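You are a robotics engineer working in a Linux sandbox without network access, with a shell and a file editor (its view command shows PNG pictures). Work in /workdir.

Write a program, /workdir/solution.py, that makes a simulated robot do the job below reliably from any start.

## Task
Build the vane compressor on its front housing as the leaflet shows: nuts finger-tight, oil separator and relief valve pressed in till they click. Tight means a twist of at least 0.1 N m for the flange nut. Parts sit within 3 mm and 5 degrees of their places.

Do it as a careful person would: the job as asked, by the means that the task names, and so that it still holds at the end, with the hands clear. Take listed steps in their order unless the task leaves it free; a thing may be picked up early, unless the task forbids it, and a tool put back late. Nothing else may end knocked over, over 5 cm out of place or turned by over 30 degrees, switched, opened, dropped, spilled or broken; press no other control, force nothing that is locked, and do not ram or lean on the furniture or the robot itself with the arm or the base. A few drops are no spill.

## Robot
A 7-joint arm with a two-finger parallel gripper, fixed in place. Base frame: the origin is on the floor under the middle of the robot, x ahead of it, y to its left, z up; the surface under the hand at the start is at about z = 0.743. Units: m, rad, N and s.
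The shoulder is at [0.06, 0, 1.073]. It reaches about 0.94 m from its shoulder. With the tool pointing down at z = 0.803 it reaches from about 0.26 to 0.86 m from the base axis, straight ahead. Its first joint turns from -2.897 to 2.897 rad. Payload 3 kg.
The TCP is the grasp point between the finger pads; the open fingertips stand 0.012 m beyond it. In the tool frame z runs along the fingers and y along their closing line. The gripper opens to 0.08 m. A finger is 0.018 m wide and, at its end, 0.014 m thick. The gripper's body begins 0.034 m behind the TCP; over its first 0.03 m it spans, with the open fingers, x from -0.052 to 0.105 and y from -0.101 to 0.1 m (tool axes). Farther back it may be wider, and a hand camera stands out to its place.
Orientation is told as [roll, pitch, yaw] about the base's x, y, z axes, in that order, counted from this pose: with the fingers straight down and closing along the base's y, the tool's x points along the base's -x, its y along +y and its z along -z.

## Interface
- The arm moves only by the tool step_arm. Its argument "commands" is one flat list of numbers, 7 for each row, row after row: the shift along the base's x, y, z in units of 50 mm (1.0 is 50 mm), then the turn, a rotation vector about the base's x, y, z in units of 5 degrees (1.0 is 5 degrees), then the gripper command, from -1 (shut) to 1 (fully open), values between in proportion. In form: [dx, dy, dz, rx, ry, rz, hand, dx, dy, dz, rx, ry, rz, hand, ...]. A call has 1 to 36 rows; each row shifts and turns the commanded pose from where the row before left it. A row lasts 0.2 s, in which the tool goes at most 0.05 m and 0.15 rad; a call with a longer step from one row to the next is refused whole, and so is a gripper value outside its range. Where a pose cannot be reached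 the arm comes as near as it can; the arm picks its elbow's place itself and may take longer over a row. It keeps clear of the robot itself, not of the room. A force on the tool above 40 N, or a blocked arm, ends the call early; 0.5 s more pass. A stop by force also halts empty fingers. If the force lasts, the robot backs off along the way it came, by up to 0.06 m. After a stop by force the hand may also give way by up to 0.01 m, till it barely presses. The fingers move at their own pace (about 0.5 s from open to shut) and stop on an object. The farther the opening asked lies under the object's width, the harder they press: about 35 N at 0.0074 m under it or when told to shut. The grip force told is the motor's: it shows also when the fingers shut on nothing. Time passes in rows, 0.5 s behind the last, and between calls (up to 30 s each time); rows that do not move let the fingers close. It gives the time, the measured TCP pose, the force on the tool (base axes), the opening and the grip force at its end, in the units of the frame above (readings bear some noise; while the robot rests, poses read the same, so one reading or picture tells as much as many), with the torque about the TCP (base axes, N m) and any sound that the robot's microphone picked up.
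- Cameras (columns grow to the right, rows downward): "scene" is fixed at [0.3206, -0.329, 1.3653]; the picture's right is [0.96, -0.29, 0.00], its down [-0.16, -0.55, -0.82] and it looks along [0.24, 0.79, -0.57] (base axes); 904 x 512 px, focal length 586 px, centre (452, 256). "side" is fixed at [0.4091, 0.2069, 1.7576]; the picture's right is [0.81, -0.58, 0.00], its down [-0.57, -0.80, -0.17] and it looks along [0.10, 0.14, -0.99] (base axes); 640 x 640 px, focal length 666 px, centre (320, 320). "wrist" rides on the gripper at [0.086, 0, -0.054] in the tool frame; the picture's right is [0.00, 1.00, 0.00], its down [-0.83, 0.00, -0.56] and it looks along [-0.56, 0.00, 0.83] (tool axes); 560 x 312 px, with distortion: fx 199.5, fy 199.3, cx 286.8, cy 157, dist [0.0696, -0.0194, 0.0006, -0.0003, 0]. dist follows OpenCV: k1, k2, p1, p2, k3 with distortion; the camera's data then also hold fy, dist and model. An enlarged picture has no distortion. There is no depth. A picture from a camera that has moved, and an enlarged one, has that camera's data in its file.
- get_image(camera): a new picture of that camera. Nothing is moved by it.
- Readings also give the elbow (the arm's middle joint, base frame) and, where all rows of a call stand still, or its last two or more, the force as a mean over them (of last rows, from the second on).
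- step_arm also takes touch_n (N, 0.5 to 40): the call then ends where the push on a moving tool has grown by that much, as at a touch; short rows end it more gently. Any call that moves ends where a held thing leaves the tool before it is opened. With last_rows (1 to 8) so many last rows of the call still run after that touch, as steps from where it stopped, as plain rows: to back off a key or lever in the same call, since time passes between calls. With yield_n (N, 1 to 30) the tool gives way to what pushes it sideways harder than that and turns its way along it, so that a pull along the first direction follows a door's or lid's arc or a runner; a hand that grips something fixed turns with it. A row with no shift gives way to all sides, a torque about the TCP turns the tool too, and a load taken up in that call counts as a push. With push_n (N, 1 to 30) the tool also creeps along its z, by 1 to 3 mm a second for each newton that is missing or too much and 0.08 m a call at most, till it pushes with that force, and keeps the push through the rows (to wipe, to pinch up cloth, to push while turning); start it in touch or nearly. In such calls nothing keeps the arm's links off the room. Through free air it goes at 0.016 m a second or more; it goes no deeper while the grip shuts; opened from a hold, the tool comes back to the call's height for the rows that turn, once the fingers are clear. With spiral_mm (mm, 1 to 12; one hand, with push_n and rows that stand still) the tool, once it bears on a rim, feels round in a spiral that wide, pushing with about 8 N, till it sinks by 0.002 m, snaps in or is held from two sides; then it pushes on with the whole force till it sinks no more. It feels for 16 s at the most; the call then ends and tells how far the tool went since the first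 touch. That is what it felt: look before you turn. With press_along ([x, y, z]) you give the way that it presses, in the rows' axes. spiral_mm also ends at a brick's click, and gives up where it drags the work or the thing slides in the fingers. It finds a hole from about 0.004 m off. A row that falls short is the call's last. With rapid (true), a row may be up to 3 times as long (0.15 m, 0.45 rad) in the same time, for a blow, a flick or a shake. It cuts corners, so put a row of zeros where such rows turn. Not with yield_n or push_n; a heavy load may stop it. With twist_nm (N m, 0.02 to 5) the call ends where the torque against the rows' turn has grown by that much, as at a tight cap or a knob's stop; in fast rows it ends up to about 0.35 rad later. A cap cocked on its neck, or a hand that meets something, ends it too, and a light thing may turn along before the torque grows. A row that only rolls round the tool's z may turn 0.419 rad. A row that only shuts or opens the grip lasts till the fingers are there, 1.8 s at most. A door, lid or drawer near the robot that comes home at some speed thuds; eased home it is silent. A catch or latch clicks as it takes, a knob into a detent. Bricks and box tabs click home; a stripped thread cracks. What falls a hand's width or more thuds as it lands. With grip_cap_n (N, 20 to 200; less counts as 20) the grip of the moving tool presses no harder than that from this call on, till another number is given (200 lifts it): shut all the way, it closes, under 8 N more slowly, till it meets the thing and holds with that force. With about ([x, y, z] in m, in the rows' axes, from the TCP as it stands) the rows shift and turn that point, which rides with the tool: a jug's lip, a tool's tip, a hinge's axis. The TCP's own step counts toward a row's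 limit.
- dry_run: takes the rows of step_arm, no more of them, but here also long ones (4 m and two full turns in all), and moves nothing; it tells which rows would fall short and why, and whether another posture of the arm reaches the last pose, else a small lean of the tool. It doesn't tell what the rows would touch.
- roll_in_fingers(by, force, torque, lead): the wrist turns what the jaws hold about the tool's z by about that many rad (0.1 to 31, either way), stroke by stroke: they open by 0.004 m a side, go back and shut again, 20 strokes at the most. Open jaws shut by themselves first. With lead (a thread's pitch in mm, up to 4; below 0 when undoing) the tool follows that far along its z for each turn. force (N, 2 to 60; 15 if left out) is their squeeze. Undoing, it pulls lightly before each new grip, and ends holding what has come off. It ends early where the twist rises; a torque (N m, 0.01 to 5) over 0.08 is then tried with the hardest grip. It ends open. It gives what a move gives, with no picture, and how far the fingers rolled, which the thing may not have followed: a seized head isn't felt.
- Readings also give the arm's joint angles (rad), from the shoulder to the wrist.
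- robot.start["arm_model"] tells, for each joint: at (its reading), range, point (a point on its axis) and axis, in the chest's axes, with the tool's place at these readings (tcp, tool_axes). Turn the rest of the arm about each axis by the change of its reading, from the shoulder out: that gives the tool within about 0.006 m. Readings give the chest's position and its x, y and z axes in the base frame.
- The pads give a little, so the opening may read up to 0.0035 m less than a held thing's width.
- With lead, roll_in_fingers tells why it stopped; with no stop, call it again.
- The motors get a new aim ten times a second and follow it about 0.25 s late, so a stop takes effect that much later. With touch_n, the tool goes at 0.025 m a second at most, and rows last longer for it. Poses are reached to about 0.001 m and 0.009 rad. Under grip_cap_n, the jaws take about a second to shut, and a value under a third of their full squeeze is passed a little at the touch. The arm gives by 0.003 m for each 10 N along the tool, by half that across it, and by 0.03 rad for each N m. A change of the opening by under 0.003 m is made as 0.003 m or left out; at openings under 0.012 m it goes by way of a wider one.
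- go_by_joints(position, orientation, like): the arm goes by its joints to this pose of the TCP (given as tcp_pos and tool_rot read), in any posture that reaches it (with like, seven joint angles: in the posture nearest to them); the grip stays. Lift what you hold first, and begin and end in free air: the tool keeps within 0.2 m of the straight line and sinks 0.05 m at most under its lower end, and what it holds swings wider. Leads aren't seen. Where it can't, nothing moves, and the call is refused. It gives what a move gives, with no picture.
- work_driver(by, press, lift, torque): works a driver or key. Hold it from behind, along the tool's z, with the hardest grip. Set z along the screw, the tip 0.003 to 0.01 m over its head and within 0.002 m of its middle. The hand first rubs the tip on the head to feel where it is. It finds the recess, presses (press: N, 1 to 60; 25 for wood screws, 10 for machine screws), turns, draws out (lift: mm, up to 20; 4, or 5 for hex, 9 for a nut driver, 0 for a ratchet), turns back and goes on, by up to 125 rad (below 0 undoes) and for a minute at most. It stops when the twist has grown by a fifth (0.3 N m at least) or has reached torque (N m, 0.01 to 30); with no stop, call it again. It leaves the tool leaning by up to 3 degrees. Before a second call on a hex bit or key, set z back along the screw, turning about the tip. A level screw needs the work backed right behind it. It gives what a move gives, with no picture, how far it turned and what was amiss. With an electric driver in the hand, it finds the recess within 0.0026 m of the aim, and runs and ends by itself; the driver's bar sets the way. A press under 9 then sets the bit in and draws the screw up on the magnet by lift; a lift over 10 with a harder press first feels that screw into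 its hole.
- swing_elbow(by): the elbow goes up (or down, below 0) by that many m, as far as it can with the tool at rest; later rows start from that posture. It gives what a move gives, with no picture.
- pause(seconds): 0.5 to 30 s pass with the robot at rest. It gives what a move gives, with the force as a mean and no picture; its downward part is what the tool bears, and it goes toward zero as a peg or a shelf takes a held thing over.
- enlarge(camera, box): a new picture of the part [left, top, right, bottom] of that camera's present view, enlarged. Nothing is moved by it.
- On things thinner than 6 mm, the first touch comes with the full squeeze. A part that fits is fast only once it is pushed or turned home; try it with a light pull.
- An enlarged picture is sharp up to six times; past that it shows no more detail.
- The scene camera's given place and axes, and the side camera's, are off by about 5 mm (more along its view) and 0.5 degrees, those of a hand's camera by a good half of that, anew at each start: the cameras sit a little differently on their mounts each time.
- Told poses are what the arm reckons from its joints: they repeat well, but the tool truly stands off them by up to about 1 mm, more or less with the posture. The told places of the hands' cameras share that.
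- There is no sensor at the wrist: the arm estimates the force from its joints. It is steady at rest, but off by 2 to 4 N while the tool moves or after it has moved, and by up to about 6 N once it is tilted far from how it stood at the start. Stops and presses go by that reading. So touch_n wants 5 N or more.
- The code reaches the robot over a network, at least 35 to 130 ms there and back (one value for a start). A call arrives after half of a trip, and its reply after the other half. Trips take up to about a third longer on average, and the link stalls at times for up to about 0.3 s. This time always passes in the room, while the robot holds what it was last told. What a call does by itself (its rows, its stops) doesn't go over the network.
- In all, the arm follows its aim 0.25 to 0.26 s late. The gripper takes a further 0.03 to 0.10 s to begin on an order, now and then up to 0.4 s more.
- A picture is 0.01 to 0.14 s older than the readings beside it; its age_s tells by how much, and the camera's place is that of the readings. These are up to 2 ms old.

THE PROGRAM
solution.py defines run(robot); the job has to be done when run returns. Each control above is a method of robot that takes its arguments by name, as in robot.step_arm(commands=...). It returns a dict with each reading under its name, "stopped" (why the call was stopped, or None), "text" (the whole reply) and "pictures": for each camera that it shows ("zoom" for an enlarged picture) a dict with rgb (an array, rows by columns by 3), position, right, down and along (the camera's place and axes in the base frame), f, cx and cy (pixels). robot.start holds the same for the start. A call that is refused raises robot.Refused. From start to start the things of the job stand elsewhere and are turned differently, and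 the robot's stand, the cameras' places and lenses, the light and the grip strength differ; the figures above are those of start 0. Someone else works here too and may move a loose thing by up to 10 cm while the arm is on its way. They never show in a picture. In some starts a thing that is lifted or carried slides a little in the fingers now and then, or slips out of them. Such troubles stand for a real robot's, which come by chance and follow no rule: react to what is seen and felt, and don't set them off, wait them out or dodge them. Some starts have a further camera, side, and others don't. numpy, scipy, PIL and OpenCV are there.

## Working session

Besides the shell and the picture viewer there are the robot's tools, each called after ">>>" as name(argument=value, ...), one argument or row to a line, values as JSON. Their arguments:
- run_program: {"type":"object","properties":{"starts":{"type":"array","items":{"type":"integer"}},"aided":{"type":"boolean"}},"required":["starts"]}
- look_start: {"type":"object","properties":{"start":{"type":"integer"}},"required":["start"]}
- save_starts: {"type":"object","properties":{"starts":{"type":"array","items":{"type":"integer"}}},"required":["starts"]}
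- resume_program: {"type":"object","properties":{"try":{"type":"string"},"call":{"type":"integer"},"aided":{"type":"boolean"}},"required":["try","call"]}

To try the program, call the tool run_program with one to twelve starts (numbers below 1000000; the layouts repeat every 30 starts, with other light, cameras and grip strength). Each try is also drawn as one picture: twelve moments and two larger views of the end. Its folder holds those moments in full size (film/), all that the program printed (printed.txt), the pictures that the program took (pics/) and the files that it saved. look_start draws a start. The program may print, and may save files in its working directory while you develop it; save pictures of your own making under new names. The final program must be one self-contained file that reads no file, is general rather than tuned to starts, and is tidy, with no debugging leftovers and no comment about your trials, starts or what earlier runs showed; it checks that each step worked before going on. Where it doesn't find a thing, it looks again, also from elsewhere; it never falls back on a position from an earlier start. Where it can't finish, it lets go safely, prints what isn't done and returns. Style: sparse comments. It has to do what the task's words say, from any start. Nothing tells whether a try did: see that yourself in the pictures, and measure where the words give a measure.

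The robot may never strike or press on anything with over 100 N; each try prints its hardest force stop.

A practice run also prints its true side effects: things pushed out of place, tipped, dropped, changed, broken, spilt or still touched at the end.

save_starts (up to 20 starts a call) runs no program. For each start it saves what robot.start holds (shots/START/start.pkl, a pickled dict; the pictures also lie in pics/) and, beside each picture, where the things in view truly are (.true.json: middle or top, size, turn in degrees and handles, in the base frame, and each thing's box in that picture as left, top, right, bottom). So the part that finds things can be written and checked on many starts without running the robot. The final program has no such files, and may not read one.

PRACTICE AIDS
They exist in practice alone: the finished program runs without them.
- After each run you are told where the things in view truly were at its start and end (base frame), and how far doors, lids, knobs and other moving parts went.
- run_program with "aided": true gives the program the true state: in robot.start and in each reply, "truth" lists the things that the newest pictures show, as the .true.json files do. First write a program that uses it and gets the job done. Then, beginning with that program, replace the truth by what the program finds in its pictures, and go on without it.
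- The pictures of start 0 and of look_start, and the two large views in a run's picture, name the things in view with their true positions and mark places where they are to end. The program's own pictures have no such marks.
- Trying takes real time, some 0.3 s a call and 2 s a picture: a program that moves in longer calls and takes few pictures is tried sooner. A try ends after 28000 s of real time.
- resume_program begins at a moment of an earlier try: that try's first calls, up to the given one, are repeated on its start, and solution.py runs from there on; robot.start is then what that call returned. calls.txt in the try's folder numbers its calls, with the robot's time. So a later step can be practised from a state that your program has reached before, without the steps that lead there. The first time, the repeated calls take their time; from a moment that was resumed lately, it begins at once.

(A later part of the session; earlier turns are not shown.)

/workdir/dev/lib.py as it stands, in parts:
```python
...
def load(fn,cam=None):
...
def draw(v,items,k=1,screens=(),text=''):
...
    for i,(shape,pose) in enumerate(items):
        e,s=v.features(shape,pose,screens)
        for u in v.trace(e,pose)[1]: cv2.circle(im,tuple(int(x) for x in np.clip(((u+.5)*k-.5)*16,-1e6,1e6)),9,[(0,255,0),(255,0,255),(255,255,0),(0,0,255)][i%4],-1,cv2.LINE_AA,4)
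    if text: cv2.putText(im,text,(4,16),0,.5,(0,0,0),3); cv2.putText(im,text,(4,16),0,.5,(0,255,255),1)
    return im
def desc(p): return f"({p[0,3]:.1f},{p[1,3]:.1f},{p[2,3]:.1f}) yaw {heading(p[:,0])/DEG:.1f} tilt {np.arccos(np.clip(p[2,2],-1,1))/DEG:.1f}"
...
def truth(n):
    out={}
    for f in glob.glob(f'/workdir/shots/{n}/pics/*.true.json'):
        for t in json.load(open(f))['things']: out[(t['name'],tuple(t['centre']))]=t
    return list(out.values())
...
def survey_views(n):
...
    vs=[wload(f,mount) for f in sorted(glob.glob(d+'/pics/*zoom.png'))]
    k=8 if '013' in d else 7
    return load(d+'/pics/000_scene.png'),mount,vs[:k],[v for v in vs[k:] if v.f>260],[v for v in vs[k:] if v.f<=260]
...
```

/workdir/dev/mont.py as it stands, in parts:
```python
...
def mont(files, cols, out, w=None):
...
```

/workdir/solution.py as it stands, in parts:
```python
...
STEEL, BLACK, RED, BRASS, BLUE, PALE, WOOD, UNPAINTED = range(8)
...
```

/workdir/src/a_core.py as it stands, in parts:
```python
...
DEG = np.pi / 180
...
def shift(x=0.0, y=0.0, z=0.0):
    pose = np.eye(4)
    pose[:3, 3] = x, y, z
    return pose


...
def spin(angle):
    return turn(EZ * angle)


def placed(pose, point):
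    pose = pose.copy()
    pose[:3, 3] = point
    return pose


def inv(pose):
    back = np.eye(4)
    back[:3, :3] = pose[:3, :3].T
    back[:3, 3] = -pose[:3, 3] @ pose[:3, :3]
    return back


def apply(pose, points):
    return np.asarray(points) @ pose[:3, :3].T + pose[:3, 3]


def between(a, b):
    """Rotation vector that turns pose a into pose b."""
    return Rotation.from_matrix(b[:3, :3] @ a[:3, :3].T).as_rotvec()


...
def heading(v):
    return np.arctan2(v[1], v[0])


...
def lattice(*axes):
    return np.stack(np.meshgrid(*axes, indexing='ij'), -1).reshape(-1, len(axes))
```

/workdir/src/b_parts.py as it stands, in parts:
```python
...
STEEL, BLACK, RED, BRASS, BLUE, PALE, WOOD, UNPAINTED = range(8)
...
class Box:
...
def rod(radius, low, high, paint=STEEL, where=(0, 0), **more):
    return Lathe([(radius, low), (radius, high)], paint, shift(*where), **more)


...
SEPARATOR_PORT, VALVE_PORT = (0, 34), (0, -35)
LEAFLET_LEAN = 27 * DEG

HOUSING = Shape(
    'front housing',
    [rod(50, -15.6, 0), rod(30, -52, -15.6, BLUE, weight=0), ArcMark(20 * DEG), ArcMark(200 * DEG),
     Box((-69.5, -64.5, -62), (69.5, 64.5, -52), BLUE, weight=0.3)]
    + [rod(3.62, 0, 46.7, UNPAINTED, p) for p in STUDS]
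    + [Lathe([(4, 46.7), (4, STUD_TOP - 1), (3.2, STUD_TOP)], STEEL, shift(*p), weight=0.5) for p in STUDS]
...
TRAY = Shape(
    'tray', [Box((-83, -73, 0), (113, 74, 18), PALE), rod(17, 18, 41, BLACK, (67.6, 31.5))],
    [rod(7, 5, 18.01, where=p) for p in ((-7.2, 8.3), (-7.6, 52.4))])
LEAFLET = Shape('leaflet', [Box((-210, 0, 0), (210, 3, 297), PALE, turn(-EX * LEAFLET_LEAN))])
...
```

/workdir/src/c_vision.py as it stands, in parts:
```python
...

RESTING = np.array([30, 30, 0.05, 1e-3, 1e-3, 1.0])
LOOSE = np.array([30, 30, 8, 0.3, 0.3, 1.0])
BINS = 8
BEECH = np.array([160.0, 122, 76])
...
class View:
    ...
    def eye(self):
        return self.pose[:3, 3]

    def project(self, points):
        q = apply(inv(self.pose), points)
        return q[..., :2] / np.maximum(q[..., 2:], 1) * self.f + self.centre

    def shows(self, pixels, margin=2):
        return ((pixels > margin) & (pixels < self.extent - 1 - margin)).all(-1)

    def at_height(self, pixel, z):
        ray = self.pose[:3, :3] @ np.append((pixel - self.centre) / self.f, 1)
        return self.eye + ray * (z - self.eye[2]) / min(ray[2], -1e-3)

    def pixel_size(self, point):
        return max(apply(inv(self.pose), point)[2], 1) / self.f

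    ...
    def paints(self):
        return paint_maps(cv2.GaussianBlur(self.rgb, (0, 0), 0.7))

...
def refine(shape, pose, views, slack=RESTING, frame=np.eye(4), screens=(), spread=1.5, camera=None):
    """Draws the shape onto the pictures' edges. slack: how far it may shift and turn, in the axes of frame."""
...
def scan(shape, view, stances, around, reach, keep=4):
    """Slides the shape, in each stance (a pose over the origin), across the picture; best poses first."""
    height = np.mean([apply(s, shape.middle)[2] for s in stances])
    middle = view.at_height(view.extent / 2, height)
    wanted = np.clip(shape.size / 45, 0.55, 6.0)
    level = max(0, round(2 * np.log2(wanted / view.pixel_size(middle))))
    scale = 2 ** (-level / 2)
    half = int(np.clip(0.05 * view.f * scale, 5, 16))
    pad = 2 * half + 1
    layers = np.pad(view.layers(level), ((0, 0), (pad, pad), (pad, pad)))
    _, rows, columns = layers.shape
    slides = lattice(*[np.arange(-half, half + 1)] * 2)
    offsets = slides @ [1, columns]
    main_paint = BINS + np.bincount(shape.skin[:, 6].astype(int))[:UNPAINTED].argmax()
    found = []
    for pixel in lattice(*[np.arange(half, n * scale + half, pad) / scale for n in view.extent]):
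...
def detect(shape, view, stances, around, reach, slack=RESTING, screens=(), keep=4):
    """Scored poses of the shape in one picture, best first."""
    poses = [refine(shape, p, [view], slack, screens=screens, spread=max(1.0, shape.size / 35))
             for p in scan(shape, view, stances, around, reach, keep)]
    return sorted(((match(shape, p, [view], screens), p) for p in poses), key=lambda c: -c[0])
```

```bash
cd /workdir && cat dev/lib.py dev/survey_data.py dev/t4.py dev/t6.py dev/mont.py dev/show.sh
```

```text
import os
os.environ['OMP_NUM_THREADS']=os.environ['OPENBLAS_NUM_THREADS']='1'
import glob, json, sys, time, pickle
sys.path.insert(0,'/workdir/dev')
for _f in sorted(glob.glob('/workdir/src/*.py')): exec(compile(open(_f).read(),_f,'exec'))
from mont import mont
np.set_printoptions(suppress=True,linewidth=200,precision=2)
def load(fn,cam=None):
    d=json.load(open(fn[:-4]+'.json')); d['rgb']=cv2.imread(fn)[...,::-1].copy(); v=View(d,cam or Camera(d)); v.fn=fn; return v
def draw(v,items,k=1,screens=(),text=''):
    im=cv2.resize(np.clip(v.rgb[...,::-1],0,255).astype(np.uint8),None,fx=k,fy=k,interpolation=cv2.INTER_CUBIC)
    for i,(shape,pose) in enumerate(items):
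        e,s=v.features(shape,pose,screens)
        for u in v.trace(e,pose)[1]: cv2.circle(im,tuple(int(x) for x in np.clip(((u+.5)*k-.5)*16,-1e6,1e6)),9,[(0,255,0),(255,0,255),(255,255,0),(0,0,255)][i%4],-1,cv2.LINE_AA,4)
    if text: cv2.putText(im,text,(4,16),0,.5,(0,0,0),3); cv2.putText(im,text,(4,16),0,.5,(0,255,255),1)
    return im
def desc(p): return f"({p[0,3]:.1f},{p[1,3]:.1f},{p[2,3]:.1f}) yaw {heading(p[:,0])/DEG:.1f} tilt {np.arccos(np.clip(p[2,2],-1,1))/DEG:.1f}"
M0=shift(1.1,-1.41,3.76)@turn(-np.array([.12,.08,.49])*.01)
def truth(n):
    out={}
    for f in glob.glob(f'/workdir/shots/{n}/pics/*.true.json'):
        for t in json.load(open(f))['things']: out[(t['name'],tuple(t['centre']))]=t
    return list(out.values())
CAM=np.array([[0,-0.8266,-0.5628,84.77],[1,0,0,-.3],[0,-0.5628,0.8266,-55.2],[0,0,0,1]])
def wload(fn,mount,gap=80):
    v=load(fn,mount); v.tool=v.told@inv(CAM); v.screens=fingers(v.tool,gap); return v
def survey_views(n):
    d=sorted(glob.glob(f'/workdir/runs/01[34]_start{n}'))[-1]; mount=load(sorted(glob.glob(d+'/pics/*zoom.png'))[12]).camera
    vs=[wload(f,mount) for f in sorted(glob.glob(d+'/pics/*zoom.png'))]
    k=8 if '013' in d else 7
    return load(d+'/pics/000_scene.png'),mount,vs[:k],[v for v in vs[k:] if v.f>260],[v for v in vs[k:] if v.f<=260]
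def tune(make,p,steps,cases,slack,rounds=2,mounts=False,screens=lambda c:(),spread=1):
    base=make(**p)
    def mk(q):
        s=make(**q); s.__dict__['skin']=base.skin; return s
    def sc(s):
        tot=np.zeros(2)
        for c in cases:
            for v in c[1]:
                e,_=v.features(s,c[0],screens(c))
                if len(e)<3: continue
                _,px,nr=v.trace(e,c[0]); tot+=v.probe(px,nr,max(.8,.15/v.pixel_size(c[0][:3,3])))[1].sum(),len(e)
        return tot[0]/tot[1]
    for r in range(rounds):
        s=mk(p)
        for c in cases: c[0]=refine(s,c[0],c[1],slack,spread=spread,camera=c[1][0].camera if mounts else None,screens=screens(c))
        for k,st in steps.items():
            xs=p[k]+st*np.arange(-4,5)/(1+r); ys=np.array([sc(mk({**p,k:x})) for x in xs]); p[k]=float(xs[np.convolve(np.pad(ys,1,'edge'),[.5,1,.5],'valid').argmax()])
            if r==0: print('  ',k,round(p[k],2),(ys-ys.min())*100)
        print({k:round(v,2) for k,v in p.items()},round(sc(mk(p)),3),flush=True)
    return p


def run(robot):
    arm, bench = Arm(robot), Bench()
    view = View(robot.start['pictures']['scene'])
    H = detect(HOUSING, view, upright(HOUSING, bench.table + 62), SHOULDER, 900, slack=np.array([30, 30, 10, 1e-3, 1e-3, 1]))[0][1]
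    housing = bench.add(HOUSING, H, False)
    bench.table = H[2, 3] - 62
    bench.add(LEAFLET, H @ shift(0, 140, -62), False)
    def travel(goal):
        for path in bench.routes(arm.aim, goal, 80):
            arm.follow(path)
            print('went', (arm.pose - goal)[:3, 3].round(1), between(goal, arm.pose).round(3), round(strain(goal), 2), len(path))
            return True
        print('no route')
    yaw = heading(H[:3, 1])
    for swerve, lean, d in [(0, (0, 0), 190), (-95, (0, 0), 150), (-45, (0, -.35), 150), (0, (.4, 0), 160), (45, (0, .35), 150), (110, (0, 0), 150), (175, (0, 0), 150)]:
        target = apply(WRIST_CAMERA, d * unit(np.array([0, -0.1, 1])))
        for extra in (0, .1, .2, .3):
            tool = tool_pose(apply(H, 20 * EZ), yaw + swerve * DEG, H[:3, :2] @ (lean + np.array([extra, 0]))) @ shift(*-target)
            while min(s.lowest(p) for s, p in fingers(tool, 80) + [(HAND, tool)]) < bench.table + 135:
                tool = tool @ shift(*-5 * unit(target - WRIST_CAMERA[:3, 3]))
            if strain(tool) < .9 and bench.hand_room(tool, 80) > 9 and travel(tool):
                arm.look(apply(H, 20 * EZ), 70)
                break
    for k, x in enumerate((-300, -110, 80, 270, 450)):
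        for y in (-240, -80, 70)[::1 if k % 2 else -1]:
            point = apply(H, [x, y, -62])
            for tool in bench.viewpoints(point, 290, yaw, bench.things):
                if travel(tool):
                    arm.look(point, 110)
                    if x > 200 or y == 100 and x > -200:
                        arm.look(point, 900)
                    break
    print('\n' * 2500)
from lib import *
ims=[];out={}
for n in (0,1,2,3,5,8,9,10,11,12):
    sc,mount,cal,near,wide=survey_views(n); t=time.time()
    H=detect(HOUSING,sc,upright(HOUSING,743+62),SHOULDER,900,slack=np.array([30,30,10,1e-3,1e-3,1]))[0][1]
    S=np.array([30,30,30,1e-4,1e-4,1])
    for v in cal: v.screens=v.screens[:2]
    d=detect(HOUSING,cal[0],[shift(z=H[2,3]+z)@spin(heading(H[:,0])+a) for z in (-10,-5,0,5,10) for a in (-.05,0,.05)],H[:3,3],40,slack=S)
    H=d[0][1]
    for sp in (4,2,1): H=refine(HOUSING,H,cal,S,spread=sp,camera=mount)
    T=np.mean([t['foot_top_z'][0] for t in truth(n) if t['name']!='vane'])*1e3
    print(n,round(time.time()-t,1),desc(H),'T',round(H[2,3]-62,1),T,'mount',mount.mount[:3,3],between(np.eye(4),mount.mount)*100,np.array([match(HOUSING,H,[v]) for v in cal]))
    0 and print('    per view',np.array([(refine(HOUSING,H,[v],spread=.7)-H)[:2,3] for v in cal]).ravel())
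    out[n]=(H,mount.mount)
    if n==1: ims=[draw(v,[(HOUSING,H)]) for v in cal]
pickle.dump(out,open('/tmp/cal.pkl','wb'))
mont(ims,3,'/tmp/m.png')
from lib import *
cal=pickle.load(open('/tmp/cal.pkl','rb')); cases=[]; lc=[]; ims=[]
for n in (0,1,3,9,12):
    sc,mount,c,near,wide=survey_views(n); mount.mount=cal[n][1]; H=cal[n][0]; T=H[2,3]-62; t=time.time()
    sm=sc.camera; Hs=detect(HOUSING,sc,[placed(H,[0,0,H[2,3]])],H[:3,3],60)[0][1]; sc.told=shift(*(H-Hs)[:3,3])@sc.told
    refine(HOUSING,H,[sc],np.full(6,1e-4),camera=sm,spread=3)
    d=detect(TRAY,sc,upright(TRAY,T),H[:3,3],450); 0 and print(n,'tray',[(round(s,2),desc(inv(H)@p)) for s,p in d[:2]],time.time()-t)
    P=d[0][1]
    for sp in (6,2): P=refine(TRAY,P,near,spread=sp)
    print('   ',desc(inv(H)@P),match(TRAY,P,near))
    cases.append([P,[v for v in near if v.shows(v.project(P[:3,3]),-50)]])
    d=detect(LEAFLET,sc,[shift(z=T)@spin(heading(H[:,0])+a*DEG) for a in range(-20,21,2)],apply(H,[0,230,0]),200); 0 and print(n,'leaf',[(round(s,2),desc(inv(H)@p)) for s,p in d[:2]],time.time()-t)
    L=d[0][1]
    for sp in (10,4): L=refine(LEAFLET,L,wide+near+[sc],spread=sp)
    print('   ',desc(inv(H)@L),match(LEAFLET,L,near+wide))
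    lc.append([L,wide+[sc]]); ims+=[draw(v,[(LEAFLET,L),(TRAY,P),(HOUSING,H)]) for v in (sc,wide[0],wide[3])]
mont(ims,3,'/tmp/m.png',600)
def make(x0,x1,y0,y1,h,hr,hz,hx,hy,hi,r,ax,ay,by):
    return Shape('t',[Box((x0,y0,0),(x1,y1,h),PALE),rod(hr,h,hz,BLACK,(hx,hy))],[rod(r,5,h+.01,where=p) for p in ((ax,ay),(ax,by))]+[rod(hi,5,hz+.01,where=(hx,hy))])
tune(make,dict(x0=-83,x1=113,y0=-73,y1=74,h=18,hr=17,hz=41,hx=67.6,hy=31.5,hi=9,r=7,ax=-7.3,ay=8.3,by=52.4),dict(x0=.3,x1=.3,y0=.3,y1=.3,h=.3,hr=.4,hz=.7,hx=.5,hy=.5,hi=.3,r=.15,ax=.2,ay=.2,by=.2),cases,RESTING,3)

def make(w,h,lean,z0,t):
    return Shape('l',[Box((-w,0,z0),(w,t,h),PALE,turn(-EX*lean*DEG))])
tune(make,dict(w=210,h=297,lean=27,z0=0,t=3),dict(w=1,h=1.5,lean=.6,z0=1,t=.7),lc[1:],RESTING,3,spread=4)
import sys, cv2, numpy as np
def mont(files, cols, out, w=None):
    ims=[cv2.imread(f) if isinstance(f,str) else f for f in files]
    ims=[i for i in ims if i is not None]
    if w: ims=[cv2.resize(i,(w,int(i.shape[0]*w/i.shape[1])),interpolation=cv2.INTER_AREA) for i in ims]
    H=max(i.shape[0] for i in ims); W=max(i.shape[1] for i in ims)
    rows=(len(ims)+cols-1)//cols
    M=np.zeros((rows*H,cols*W,3),np.uint8)
    for k,i in enumerate(ims):
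        M[k//cols*H:k//cols*H+i.shape[0],k%cols*W:k%cols*W+i.shape[1]]=i
    cv2.imwrite(out,M)
if __name__=='__main__':
    mont(sys.argv[4:],int(sys.argv[2]),sys.argv[1],int(sys.argv[3]) or None)
d=${1:-$(ls -d runs/* | tail -1)}; echo $d; grep -v '^$' $d/printed.txt | sed 's/the force on the tool changed by as much as was asked; the commanded pose now lies on the row.s line, as far along as the tool got/TOUCH/'; python3 dev/mont.py /tmp/m.png 3 0 $d/pics/*zoom.png
```

```bash
cd /workdir && cat dev/x2.py; ls runs; ls start0/pics
```

```text
import numpy as np, pickle
from scipy.spatial.transform import Rotation as Rot
np.set_printoptions(suppress=True,linewidth=200)
R0=np.diag([-1.,1,-1])
def rz(a): return Rot.from_euler('z',a).as_matrix()
def tool(deg): return rz(np.radians(deg))@R0
class Arm:
    def __init__(s,robot):
        s.robot=robot; s.r=robot.start; s.gap=0 if s.r['grasp_force']>5 else s.r['finger_gap']*1e3; s.sync()
    def sync(s): s.cp,s.cR=s.p,s.R
    @property
    def p(s): return np.array(s.r['tcp_pos'])*1e3
    @property
    def R(s): return Rot.from_euler('xyz',s.r['tool_rot']).as_matrix()@R0
    def log(s,tag,p=None,R=None):
        r=s.r; std={'stopped','text','t','tcp_pos','tool_rot','ft_force','moment','finger_gap','grasp_force','joint angles','elbow','chest position','chest axes','pictures','truth','mean force',"joints allow a turn about the tool's z of"}
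        print(f"#{s.robot._n} {tag} t={r['t']} z={s.p[2]-T:.1f}",'' if p is None else f"err {np.round(s.p-p,1)} {np.round(Rot.from_matrix(s.R@R.T).as_rotvec(),3)}",'F',r['ft_force'],r['moment'],'gap',r['finger_gap'],r['grasp_force'],{k:v for k,v in r.items() if k not in std} or '')
    def go(s,p,R=None,gap=None,v=40,w=0.13,still=0,tag='',**k):
        if gap is not None: s.gap=gap
        hand=min(1,s.gap/40-1)
        R=s.cR if R is None else R; p=np.array(p,float)
        d=p-s.cp; rv=Rot.from_matrix(R@s.cR.T).as_rotvec()
        n=int(max(1,np.ceil(np.linalg.norm(d)/v),np.ceil(np.linalg.norm(rv)/w)))
        rows=[list(d/n/50)+list(np.degrees(rv)/n/5)+[hand]]*n+[[0]*6+[hand]]*still
        while rows:
            s.r=s.robot.step_arm(commands=[float(x) for r in rows[:36] for x in r],**k); rows=rows[36:]
            if s.r['stopped']: break
        s.cp,s.cR=p,R
        s.log(tag+str(k or ''),p,R)
        if s.r['stopped'] or 'push_n' in k or 'yield_n' in k: s.sync()
        return s.r
    def dz(s,d,**k): return s.go(s.cp+[0,0,d],**k)
    def toz(s,z,**k): return s.go([*s.cp[:2],T+z],**k)
    def grip(s,g,**k): return s.go(s.cp,gap=g,tag='grip',**k)
    def fine(s,p,R=None,tol=0.6):
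        R=s.cR if R is None else R
        s.go(p,R)
        for i in range(5):
            e=p-s.p; rv=Rot.from_matrix(R@s.R.T).as_rotvec()
            if np.linalg.norm(e[:2])<tol and abs(e[2])<1 and np.linalg.norm(rv)<0.009: break
            s.cp=s.cp-e*0.7
            if np.linalg.norm(rv)>=0.009: s.cR=Rot.from_rotvec(-rv*.8).as_matrix()@s.cR
            s.go(p,R,tag='fine')
    def zoom(s,P,rad,tag=''):
        c=s.p+s.R@np.array([85,0,-55]); a=s.R@np.array([-0.562,0,0.827]); r=s.R@np.array([0,1,0.]); d=s.R@np.array([-0.827,0,-0.562])
        q=np.array(P)-c; z=q@a; x,y=q@r/z,q@d/z; r2=x*x+y*y; k=1+0.0696*r2-0.0194*r2*r2
        u,v=286.8+199.5*x*k,157+199.3*y*k; h=max(26,rad/z*199.5); w=h*560/312
        box=[int(max(0,u-w)),int(max(0,v-h)),int(min(560,u+w)),int(min(312,v+h))]
        return s.robot.enlarge(camera='wrist',box=box)
    def scene(s,P,rad):
        q=np.array(P)-[320.6,-329,1365.3]; z=q@[0.236,0.7858,-0.5717]; u=452+586.5*(q@[0.9577,-0.2877,0])/z; v=256+586.5*(q@[-0.1645,-0.5475,-0.8205])/z; h=max(43,586.5*rad/z); w=h*1.76
        return s.robot.enlarge(camera='scene',box=[int(u-w),int(v-h),int(u+w),int(v+h)])
T=743.
H=np.array([565.63,385.75,T+62]); HY=-57.62
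def hp(x,y,z): return H+rz(np.radians(HY))@[x,y,z]
class Lost(Exception): pass
def chk(r):
    if r['stopped'] and 'left' in r['stopped']: raise Lost()
    return r
def pick(a,P,yaw,gap):
    P=np.array(P,float)
    a.toz(220); a.go([*P[:2],T+220],tool(yaw),gap=gap); a.go(P+[0,0,30]); a.fine(P,tol=.8); a.grip(0)
    p0,R0_=a.p,a.R
    chk(a.dz(25,v=8)); chk(a.toz(250,v=25))
    return p0,R0_
def look(a,P,rad,yaws=(0,),h=60):
    for dy in yaws:
        a.go(np.array(P)+[0,0,h],tool(HY+90+dy)); a.zoom(P,rad)
def push(a,f,n=10,**k):
    r=a.go(a.cp,still=n-1,push_n=f,**k); return r
def truth(a):
    r=a.robot.get_image(camera='wrist')
    for t in r['truth']:
        q=rz(-np.radians(HY))@(np.array(t['centre'])*1e3-H)
        if np.hypot(*q[:2])<60: print('  TRUTH',t['name'],q.round(1),round(t['yaw']-HY,1),t['tilt'],np.array(t['foot_top_z'])*1e3-H[2])
Rt=tool(HY+90)
001_start0
003_start0
004_start0
005_start0
006_start0
007_start0
007_start13
007_start4
008_start0
009_start0
010_start0
011_start0
012_start0
013_start0
013_start3
014_start1
014_start10
014_start11
014_start12
014_start2
014_start5
014_start8
014_start9
000_scene.json
000_scene.png
000_side.json
000_side.png
000_wrist.json
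000_wrist.png
```

View /workdir/start0/pics/000_scene.png

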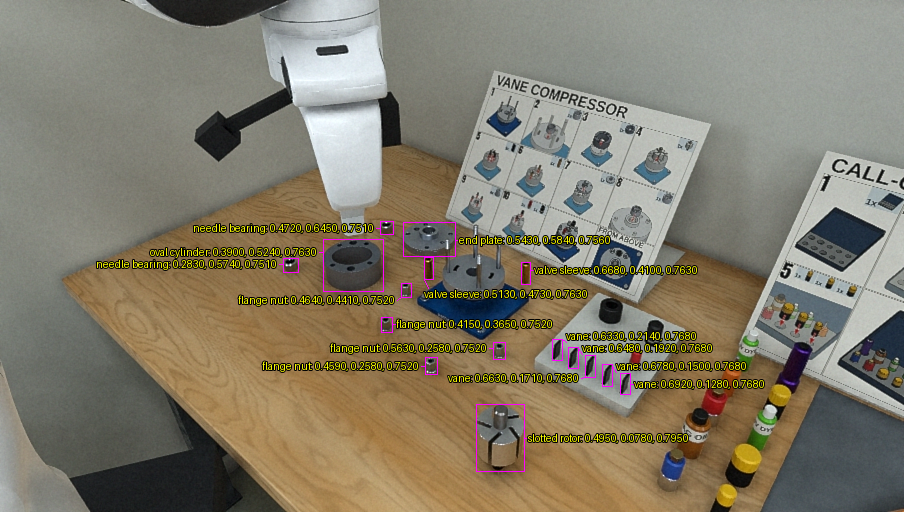

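View /workdir/start0/pics/000_side.png

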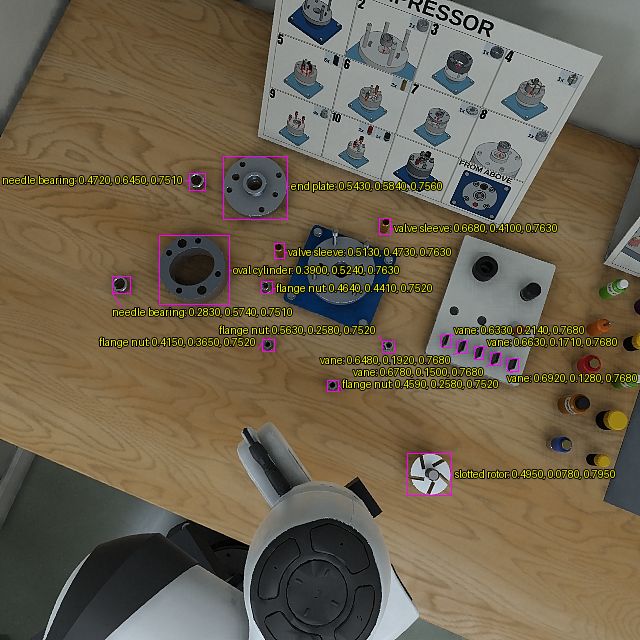

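```bash
cd /workdir && python3 - <<'E'
import re
p='src/b_parts.py'; s=open(p).read()
s=s.replace("""    'tray', [Box((-83, -73, 0), (113, 74, 18), PALE), rod(17, 18, 41, BLACK, (67.6, 31.5))],
    [rod(7, 5, 18.01, where=p) for p in ((-7.2, 8.3), (-7.6, 52.4))])""","""    'tray', [Box((-83, -72.6, 0), (113, 73.7, TRAY_TOP), PALE), rod(16.8, TRAY_TOP, 42, BLACK, (67.2, 30.8))],
    [rod(6.75, 5, TRAY_TOP + 0.01, where=(-7, y)) for y in (8.55, 52.55)])""")
s=s.replace("LEAFLET_LEAN = 27 * DEG","LEAFLET_LEAN = 27 * DEG\nTRAY_TOP = 18.0")
open(p,'w').write(s)
p='src/c_vision.py'; s=open(p).read()
s=s.replace("RESTING = np.array([30, 30, 0.05, 1e-3, 1e-3, 1.0])","RESTING = np.array([30, 30, 0.01, 1e-5, 1e-5, 1.0])\nLEVEL = np.array([30, 30, 20, 1e-5, 1e-5, 1.0])")
s=s.replace("BINS = 8","FIXED = np.full(6, 1e-5)\nBINS = 8")
open(p,'w').write(s)
E
cat > dev/t7.py <<'E'
from lib import *
cal=pickle.load(open('/tmp/cal.pkl','rb')); ims=[]
for n in (0,1,2,3,5,8,9,10,11,12):
    sc,mount,c,near,wide=survey_views(n); mount.mount=cal[n][1]; H=cal[n][0]; T=H[2,3]-62; t=time.time()
    sm=sc.camera; Hs=detect(HOUSING,sc,[placed(H,[0,0,H[2,3]])],H[:3,3],60)[0][1]; sc.told=shift(*(H-Hs)[:3,3])@sc.told
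    refine(HOUSING,H,[sc],FIXED,camera=sm,spread=3)
    d=detect(LEAFLET,sc,[shift(z=T)@spin(heading(H[:,0])+a*DEG) for a in range(-12,13,2)],apply(H,[0,230,0]),250,keep=6); print(n,'leaf',[(round(s,2),desc(inv(H)@p)[:-9]) for s,p in d[:3]],round(time.time()-t,1), sm.mount[:3,3],between(np.eye(4),sm.mount)*100)
    if n==0: ims+=[draw(sc,[(LEAFLET,d[0][1]),(LEAFLET,H@shift(8,175,-62)),(HOUSING,H)])]
mont(ims,1,'/tmp/m.png')
E
cd dev && ls /tmp/cal.pkl && python3 t7.py
```

```text
/tmp/cal.pkl
0 leaf [(np.float64(0.34), '(161.2,175.3,-62.0) yaw -5.1'), (np.float64(0.28), '(53.3,-67.6,-62.0) yaw 3.0'), (np.float64(0.27), '(157.4,338.5,-62.0) yaw -1.9')] 0.6 [ 0.23 -0.7   2.77] [-0.06  0.01  1.01]
1 leaf [(np.float64(0.7), '(-19.7,186.9,-62.0) yaw -0.9'), (np.float64(0.59), '(158.2,185.0,-61.9) yaw -0.7'), (np.float64(0.29), '(-135.5,331.5,-62.0) yaw -6.1')] 0.4 [-1.33  1.09 -0.91] [0.13 0.14 0.08]
2 leaf [(np.float64(0.57), '(-13.1,183.0,-62.0) yaw -1.5'), (np.float64(0.46), '(170.3,183.1,-62.0) yaw -0.6'), (np.float64(0.3), '(-145.0,183.9,-62.0) yaw -3.5')] 0.4 [ 0.58 -0.88  2.55] [-0.13 -0.04 -0.36]
3 leaf [(np.float64(0.7), '(-120.6,160.9,-62.0) yaw -1.6'), (np.float64(0.35), '(-238.3,164.7,-62.0) yaw -1.7'), (np.float64(0.24), '(46.1,376.1,-62.0) yaw -0.1')] 0.5 [-0.54 -2.59  0.11] [-0.28  0.04  0.32]
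5 leaf [(np.float64(0.52), '(-1.5,180.6,-62.0) yaw 0.5'), (np.float64(0.26), '(53.0,67.7,-62.0) yaw -9.9'), (np.float64(0.26), '(-217.1,176.6,-62.1) yaw 0.2')] 0.5 [-1.99  0.41 -1.86] [0.24 0.19 1.31]
8 leaf [(np.float64(0.61), '(-30.9,179.8,-62.0) yaw 0.3'), (np.float64(0.37), '(159.6,179.3,-62.1) yaw -0.8'), (np.float64(0.27), '(-82.9,285.8,-62.0) yaw -4.7')] 0.3 [-0.28  1.24  2.59] [ 0.08  0.05 -0.7 ]
9 leaf [(np.float64(0.67), '(74.4,162.3,-62.0) yaw 4.2'), (np.float64(0.34), '(188.3,12.3,-62.0) yaw 3.5'), (np.float64(0.24), '(-58.3,9.4,-62.0) yaw -1.0')] 0.4 [ 0.8   1.84 -4.11] [ 0.19 -0.11  0.38]
10 leaf [(np.float64(0.77), '(23.4,178.6,-62.0) yaw 1.4'), (np.float64(0.5), '(167.5,182.6,-62.0) yaw 1.8'), (np.float64(0.28), '(169.8,24.6,-62.0) yaw 1.0')] 0.3 [ -1.02  -0.25 -13.54] [-0.04  0.18  0.29]
11 leaf [(np.float64(0.56), '(-8.7,183.2,-62.0) yaw -0.1'), (np.float64(0.46), '(159.2,183.1,-62.0) yaw 0.3'), (np.float64(0.38), '(-149.5,183.2,-62.0) yaw 0.0')] 0.3 [2.02 2.23 3.53] [ 0.28 -0.18  0.74]
12 leaf [(np.float64(0.76), '(-10.4,183.5,-62.0) yaw 1.3'), (np.float64(0.58), '(159.5,184.9,-62.0) yaw 0.0'), (np.float64(0.41), '(-41.4,330.2,-61.9) yaw 0.6')] 0.3 [-0.33  0.08  0.58] [-0.05  0.02 -0.77]
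```

View /tmp/m.png

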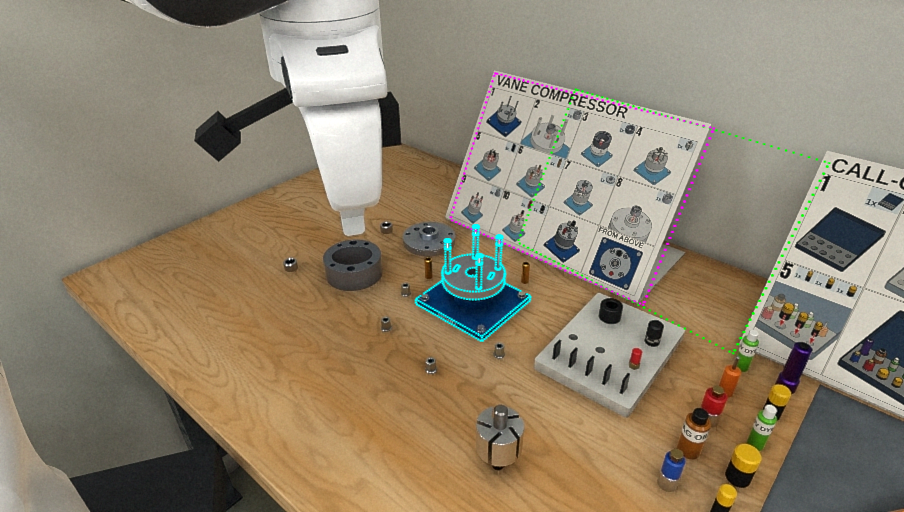

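```bash
cd /workdir && python3 - <<'E'
p='src/c_vision.py'; s=open(p).read()
s=s.replace("half = int(np.clip(0.05 * view.f * scale, 5, 16))","half = int(np.clip(min(0.05, 9 / shape.size) * view.f * scale, 3, 16))")
open(p,'w').write(s)
E
cd dev && python3 t7.py | sed 's/np.float64//g' | cut -c1-170
cat > t8.py <<'E'
from lib import *
cal=pickle.load(open('/tmp/cal.pkl','rb')); ims=[]
for n in (0,1,2,3,5,8,9,10,11,12):
    sc,mount,c,near,wide=survey_views(n); mount.mount=cal[n][1]; H=cal[n][0]; T=H[2,3]-62; t=time.time()
    sm=sc.camera; Hs=detect(HOUSING,sc,[placed(H,[0,0,H[2,3]])],H[:3,3],60)[0][1]; sc.told=shift(*(H-Hs)[:3,3])@sc.told
    refine(HOUSING,H,[sc],FIXED,camera=sm,spread=3)
    xs,ys,zs=np.arange(-500,600,6),np.arange(-380,280,6),np.arange(8,120,10)
    P=apply(H,lattice(xs,ys,zs-62)); wood=np.zeros(len(P)); seen=np.zeros(len(P))
    for v in near+wide:
        px=v.project(P); ok=v.shows(px); u,w=np.round(px[ok]).astype(int).T
        k=int(12/v.pixel_size(v.at_height(v.extent/2,T)))|1
        m=cv2.morphologyEx((v.paints[WOOD]>.5).astype(np.uint8),cv2.MORPH_OPEN,np.ones((k,k)))
        wood[ok]+=m[w,u]; seen[ok]+=1
    occ=((wood==0)&(seen>=2)).reshape(len(xs),len(ys),len(zs))
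    h=np.cumprod(occ,2).sum(2); h2=(occ*np.arange(1,len(zs)+1)).max(2)
    im=cv2.resize(cv2.applyColorMap((h.T[::-1]*21).astype(np.uint8),cv2.COLORMAP_JET),None,fx=2,fy=2,interpolation=0)
    for tt in truth(n):
        q=apply(inv(H),np.array(tt['centre'])*1e3); cv2.circle(im,(int((q[0]+500)/3),int((280-q[1])/3)),3,(255,255,255),-1)
    ims.append(im)
mont(ims,3,'/tmp/m.png')
E
python3 t8.py
```

```text
0 leaf [((0.7), '(-3.1,189.5,-62.0) yaw -0.6'), ((0.41), '(-209.3,177.3,-62.0) yaw -1.6'), ((0.37), '(159.0,179.9,-62.0) yaw -2.5')] 0.8 [ 0.23 -0.7   2.77] [-0.06  0.01 
1 leaf [((0.69), '(-19.6,186.7,-62.0) yaw -0.9'), ((0.59), '(158.2,184.9,-61.9) yaw -0.6'), ((0.35), '(-162.5,186.4,-62.0) yaw -3.9')] 0.5 [-1.33  1.09 -0.91] [0.13 0.14 
2 leaf [((0.68), '(-6.9,184.6,-62.0) yaw -0.4'), ((0.49), '(159.2,182.8,-62.0) yaw -0.9'), ((0.31), '(-146.1,182.4,-62.0) yaw -3.5')] 0.5 [ 0.58 -0.88  2.55] [-0.13 -0.04
3 leaf [((0.7), '(-120.6,161.0,-62.0) yaw -1.6'), ((0.42), '(-8.5,156.3,-62.0) yaw -2.5'), ((0.33), '(-86.8,376.8,-62.0) yaw -0.6')] 0.7 [-0.54 -2.59  0.11] [-0.28  0.04 
5 leaf [((0.5), '(-2.7,180.5,-62.0) yaw 0.4'), ((0.47), '(166.0,180.4,-62.0) yaw -0.4'), ((0.32), '(-151.5,178.2,-62.1) yaw 1.0')] 0.7 [-1.99  0.41 -1.86] [0.24 0.19 1.31
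8 leaf [((0.64), '(-23.1,179.8,-62.0) yaw 0.4'), ((0.41), '(-229.5,180.7,-62.0) yaw -3.7'), ((0.38), '(159.5,179.7,-62.1) yaw -0.6')] 0.5 [-0.28  1.24  2.59] [ 0.08  0.05
9 leaf [((0.74), '(82.7,162.9,-62.0) yaw 4.2'), ((0.31), '(187.7,9.7,-62.0) yaw 1.9'), ((0.24), '(237.3,162.9,-62.0) yaw -4.3')] 0.5 [ 0.8   1.84 -4.11] [ 0.19 -0.11  0.3
10 leaf [((0.59), '(22.9,174.3,-62.0) yaw 3.1'), ((0.5), '(167.5,182.6,-62.0) yaw 1.8'), ((0.26), '(72.0,403.6,-62.0) yaw 5.0')] 0.5 [ -1.02  -0.25 -13.54] [-0.04  0.18  
11 leaf [((0.65), '(-1.1,183.2,-62.0) yaw -0.2'), ((0.48), '(168.7,181.8,-62.0) yaw -0.8'), ((0.27), '(50.4,58.9,-62.0) yaw -11.2')] 0.4 [2.02 2.23 3.53] [ 0.28 -0.18  0.
12 leaf [((0.71), '(-10.5,183.1,-62.0) yaw 1.0'), ((0.58), '(159.5,185.0,-62.0) yaw 0.0'), ((0.42), '(-156.7,180.4,-61.9) yaw 1.1')] 0.5 [-0.33  0.08  0.58] [-0.05  0.02 
```

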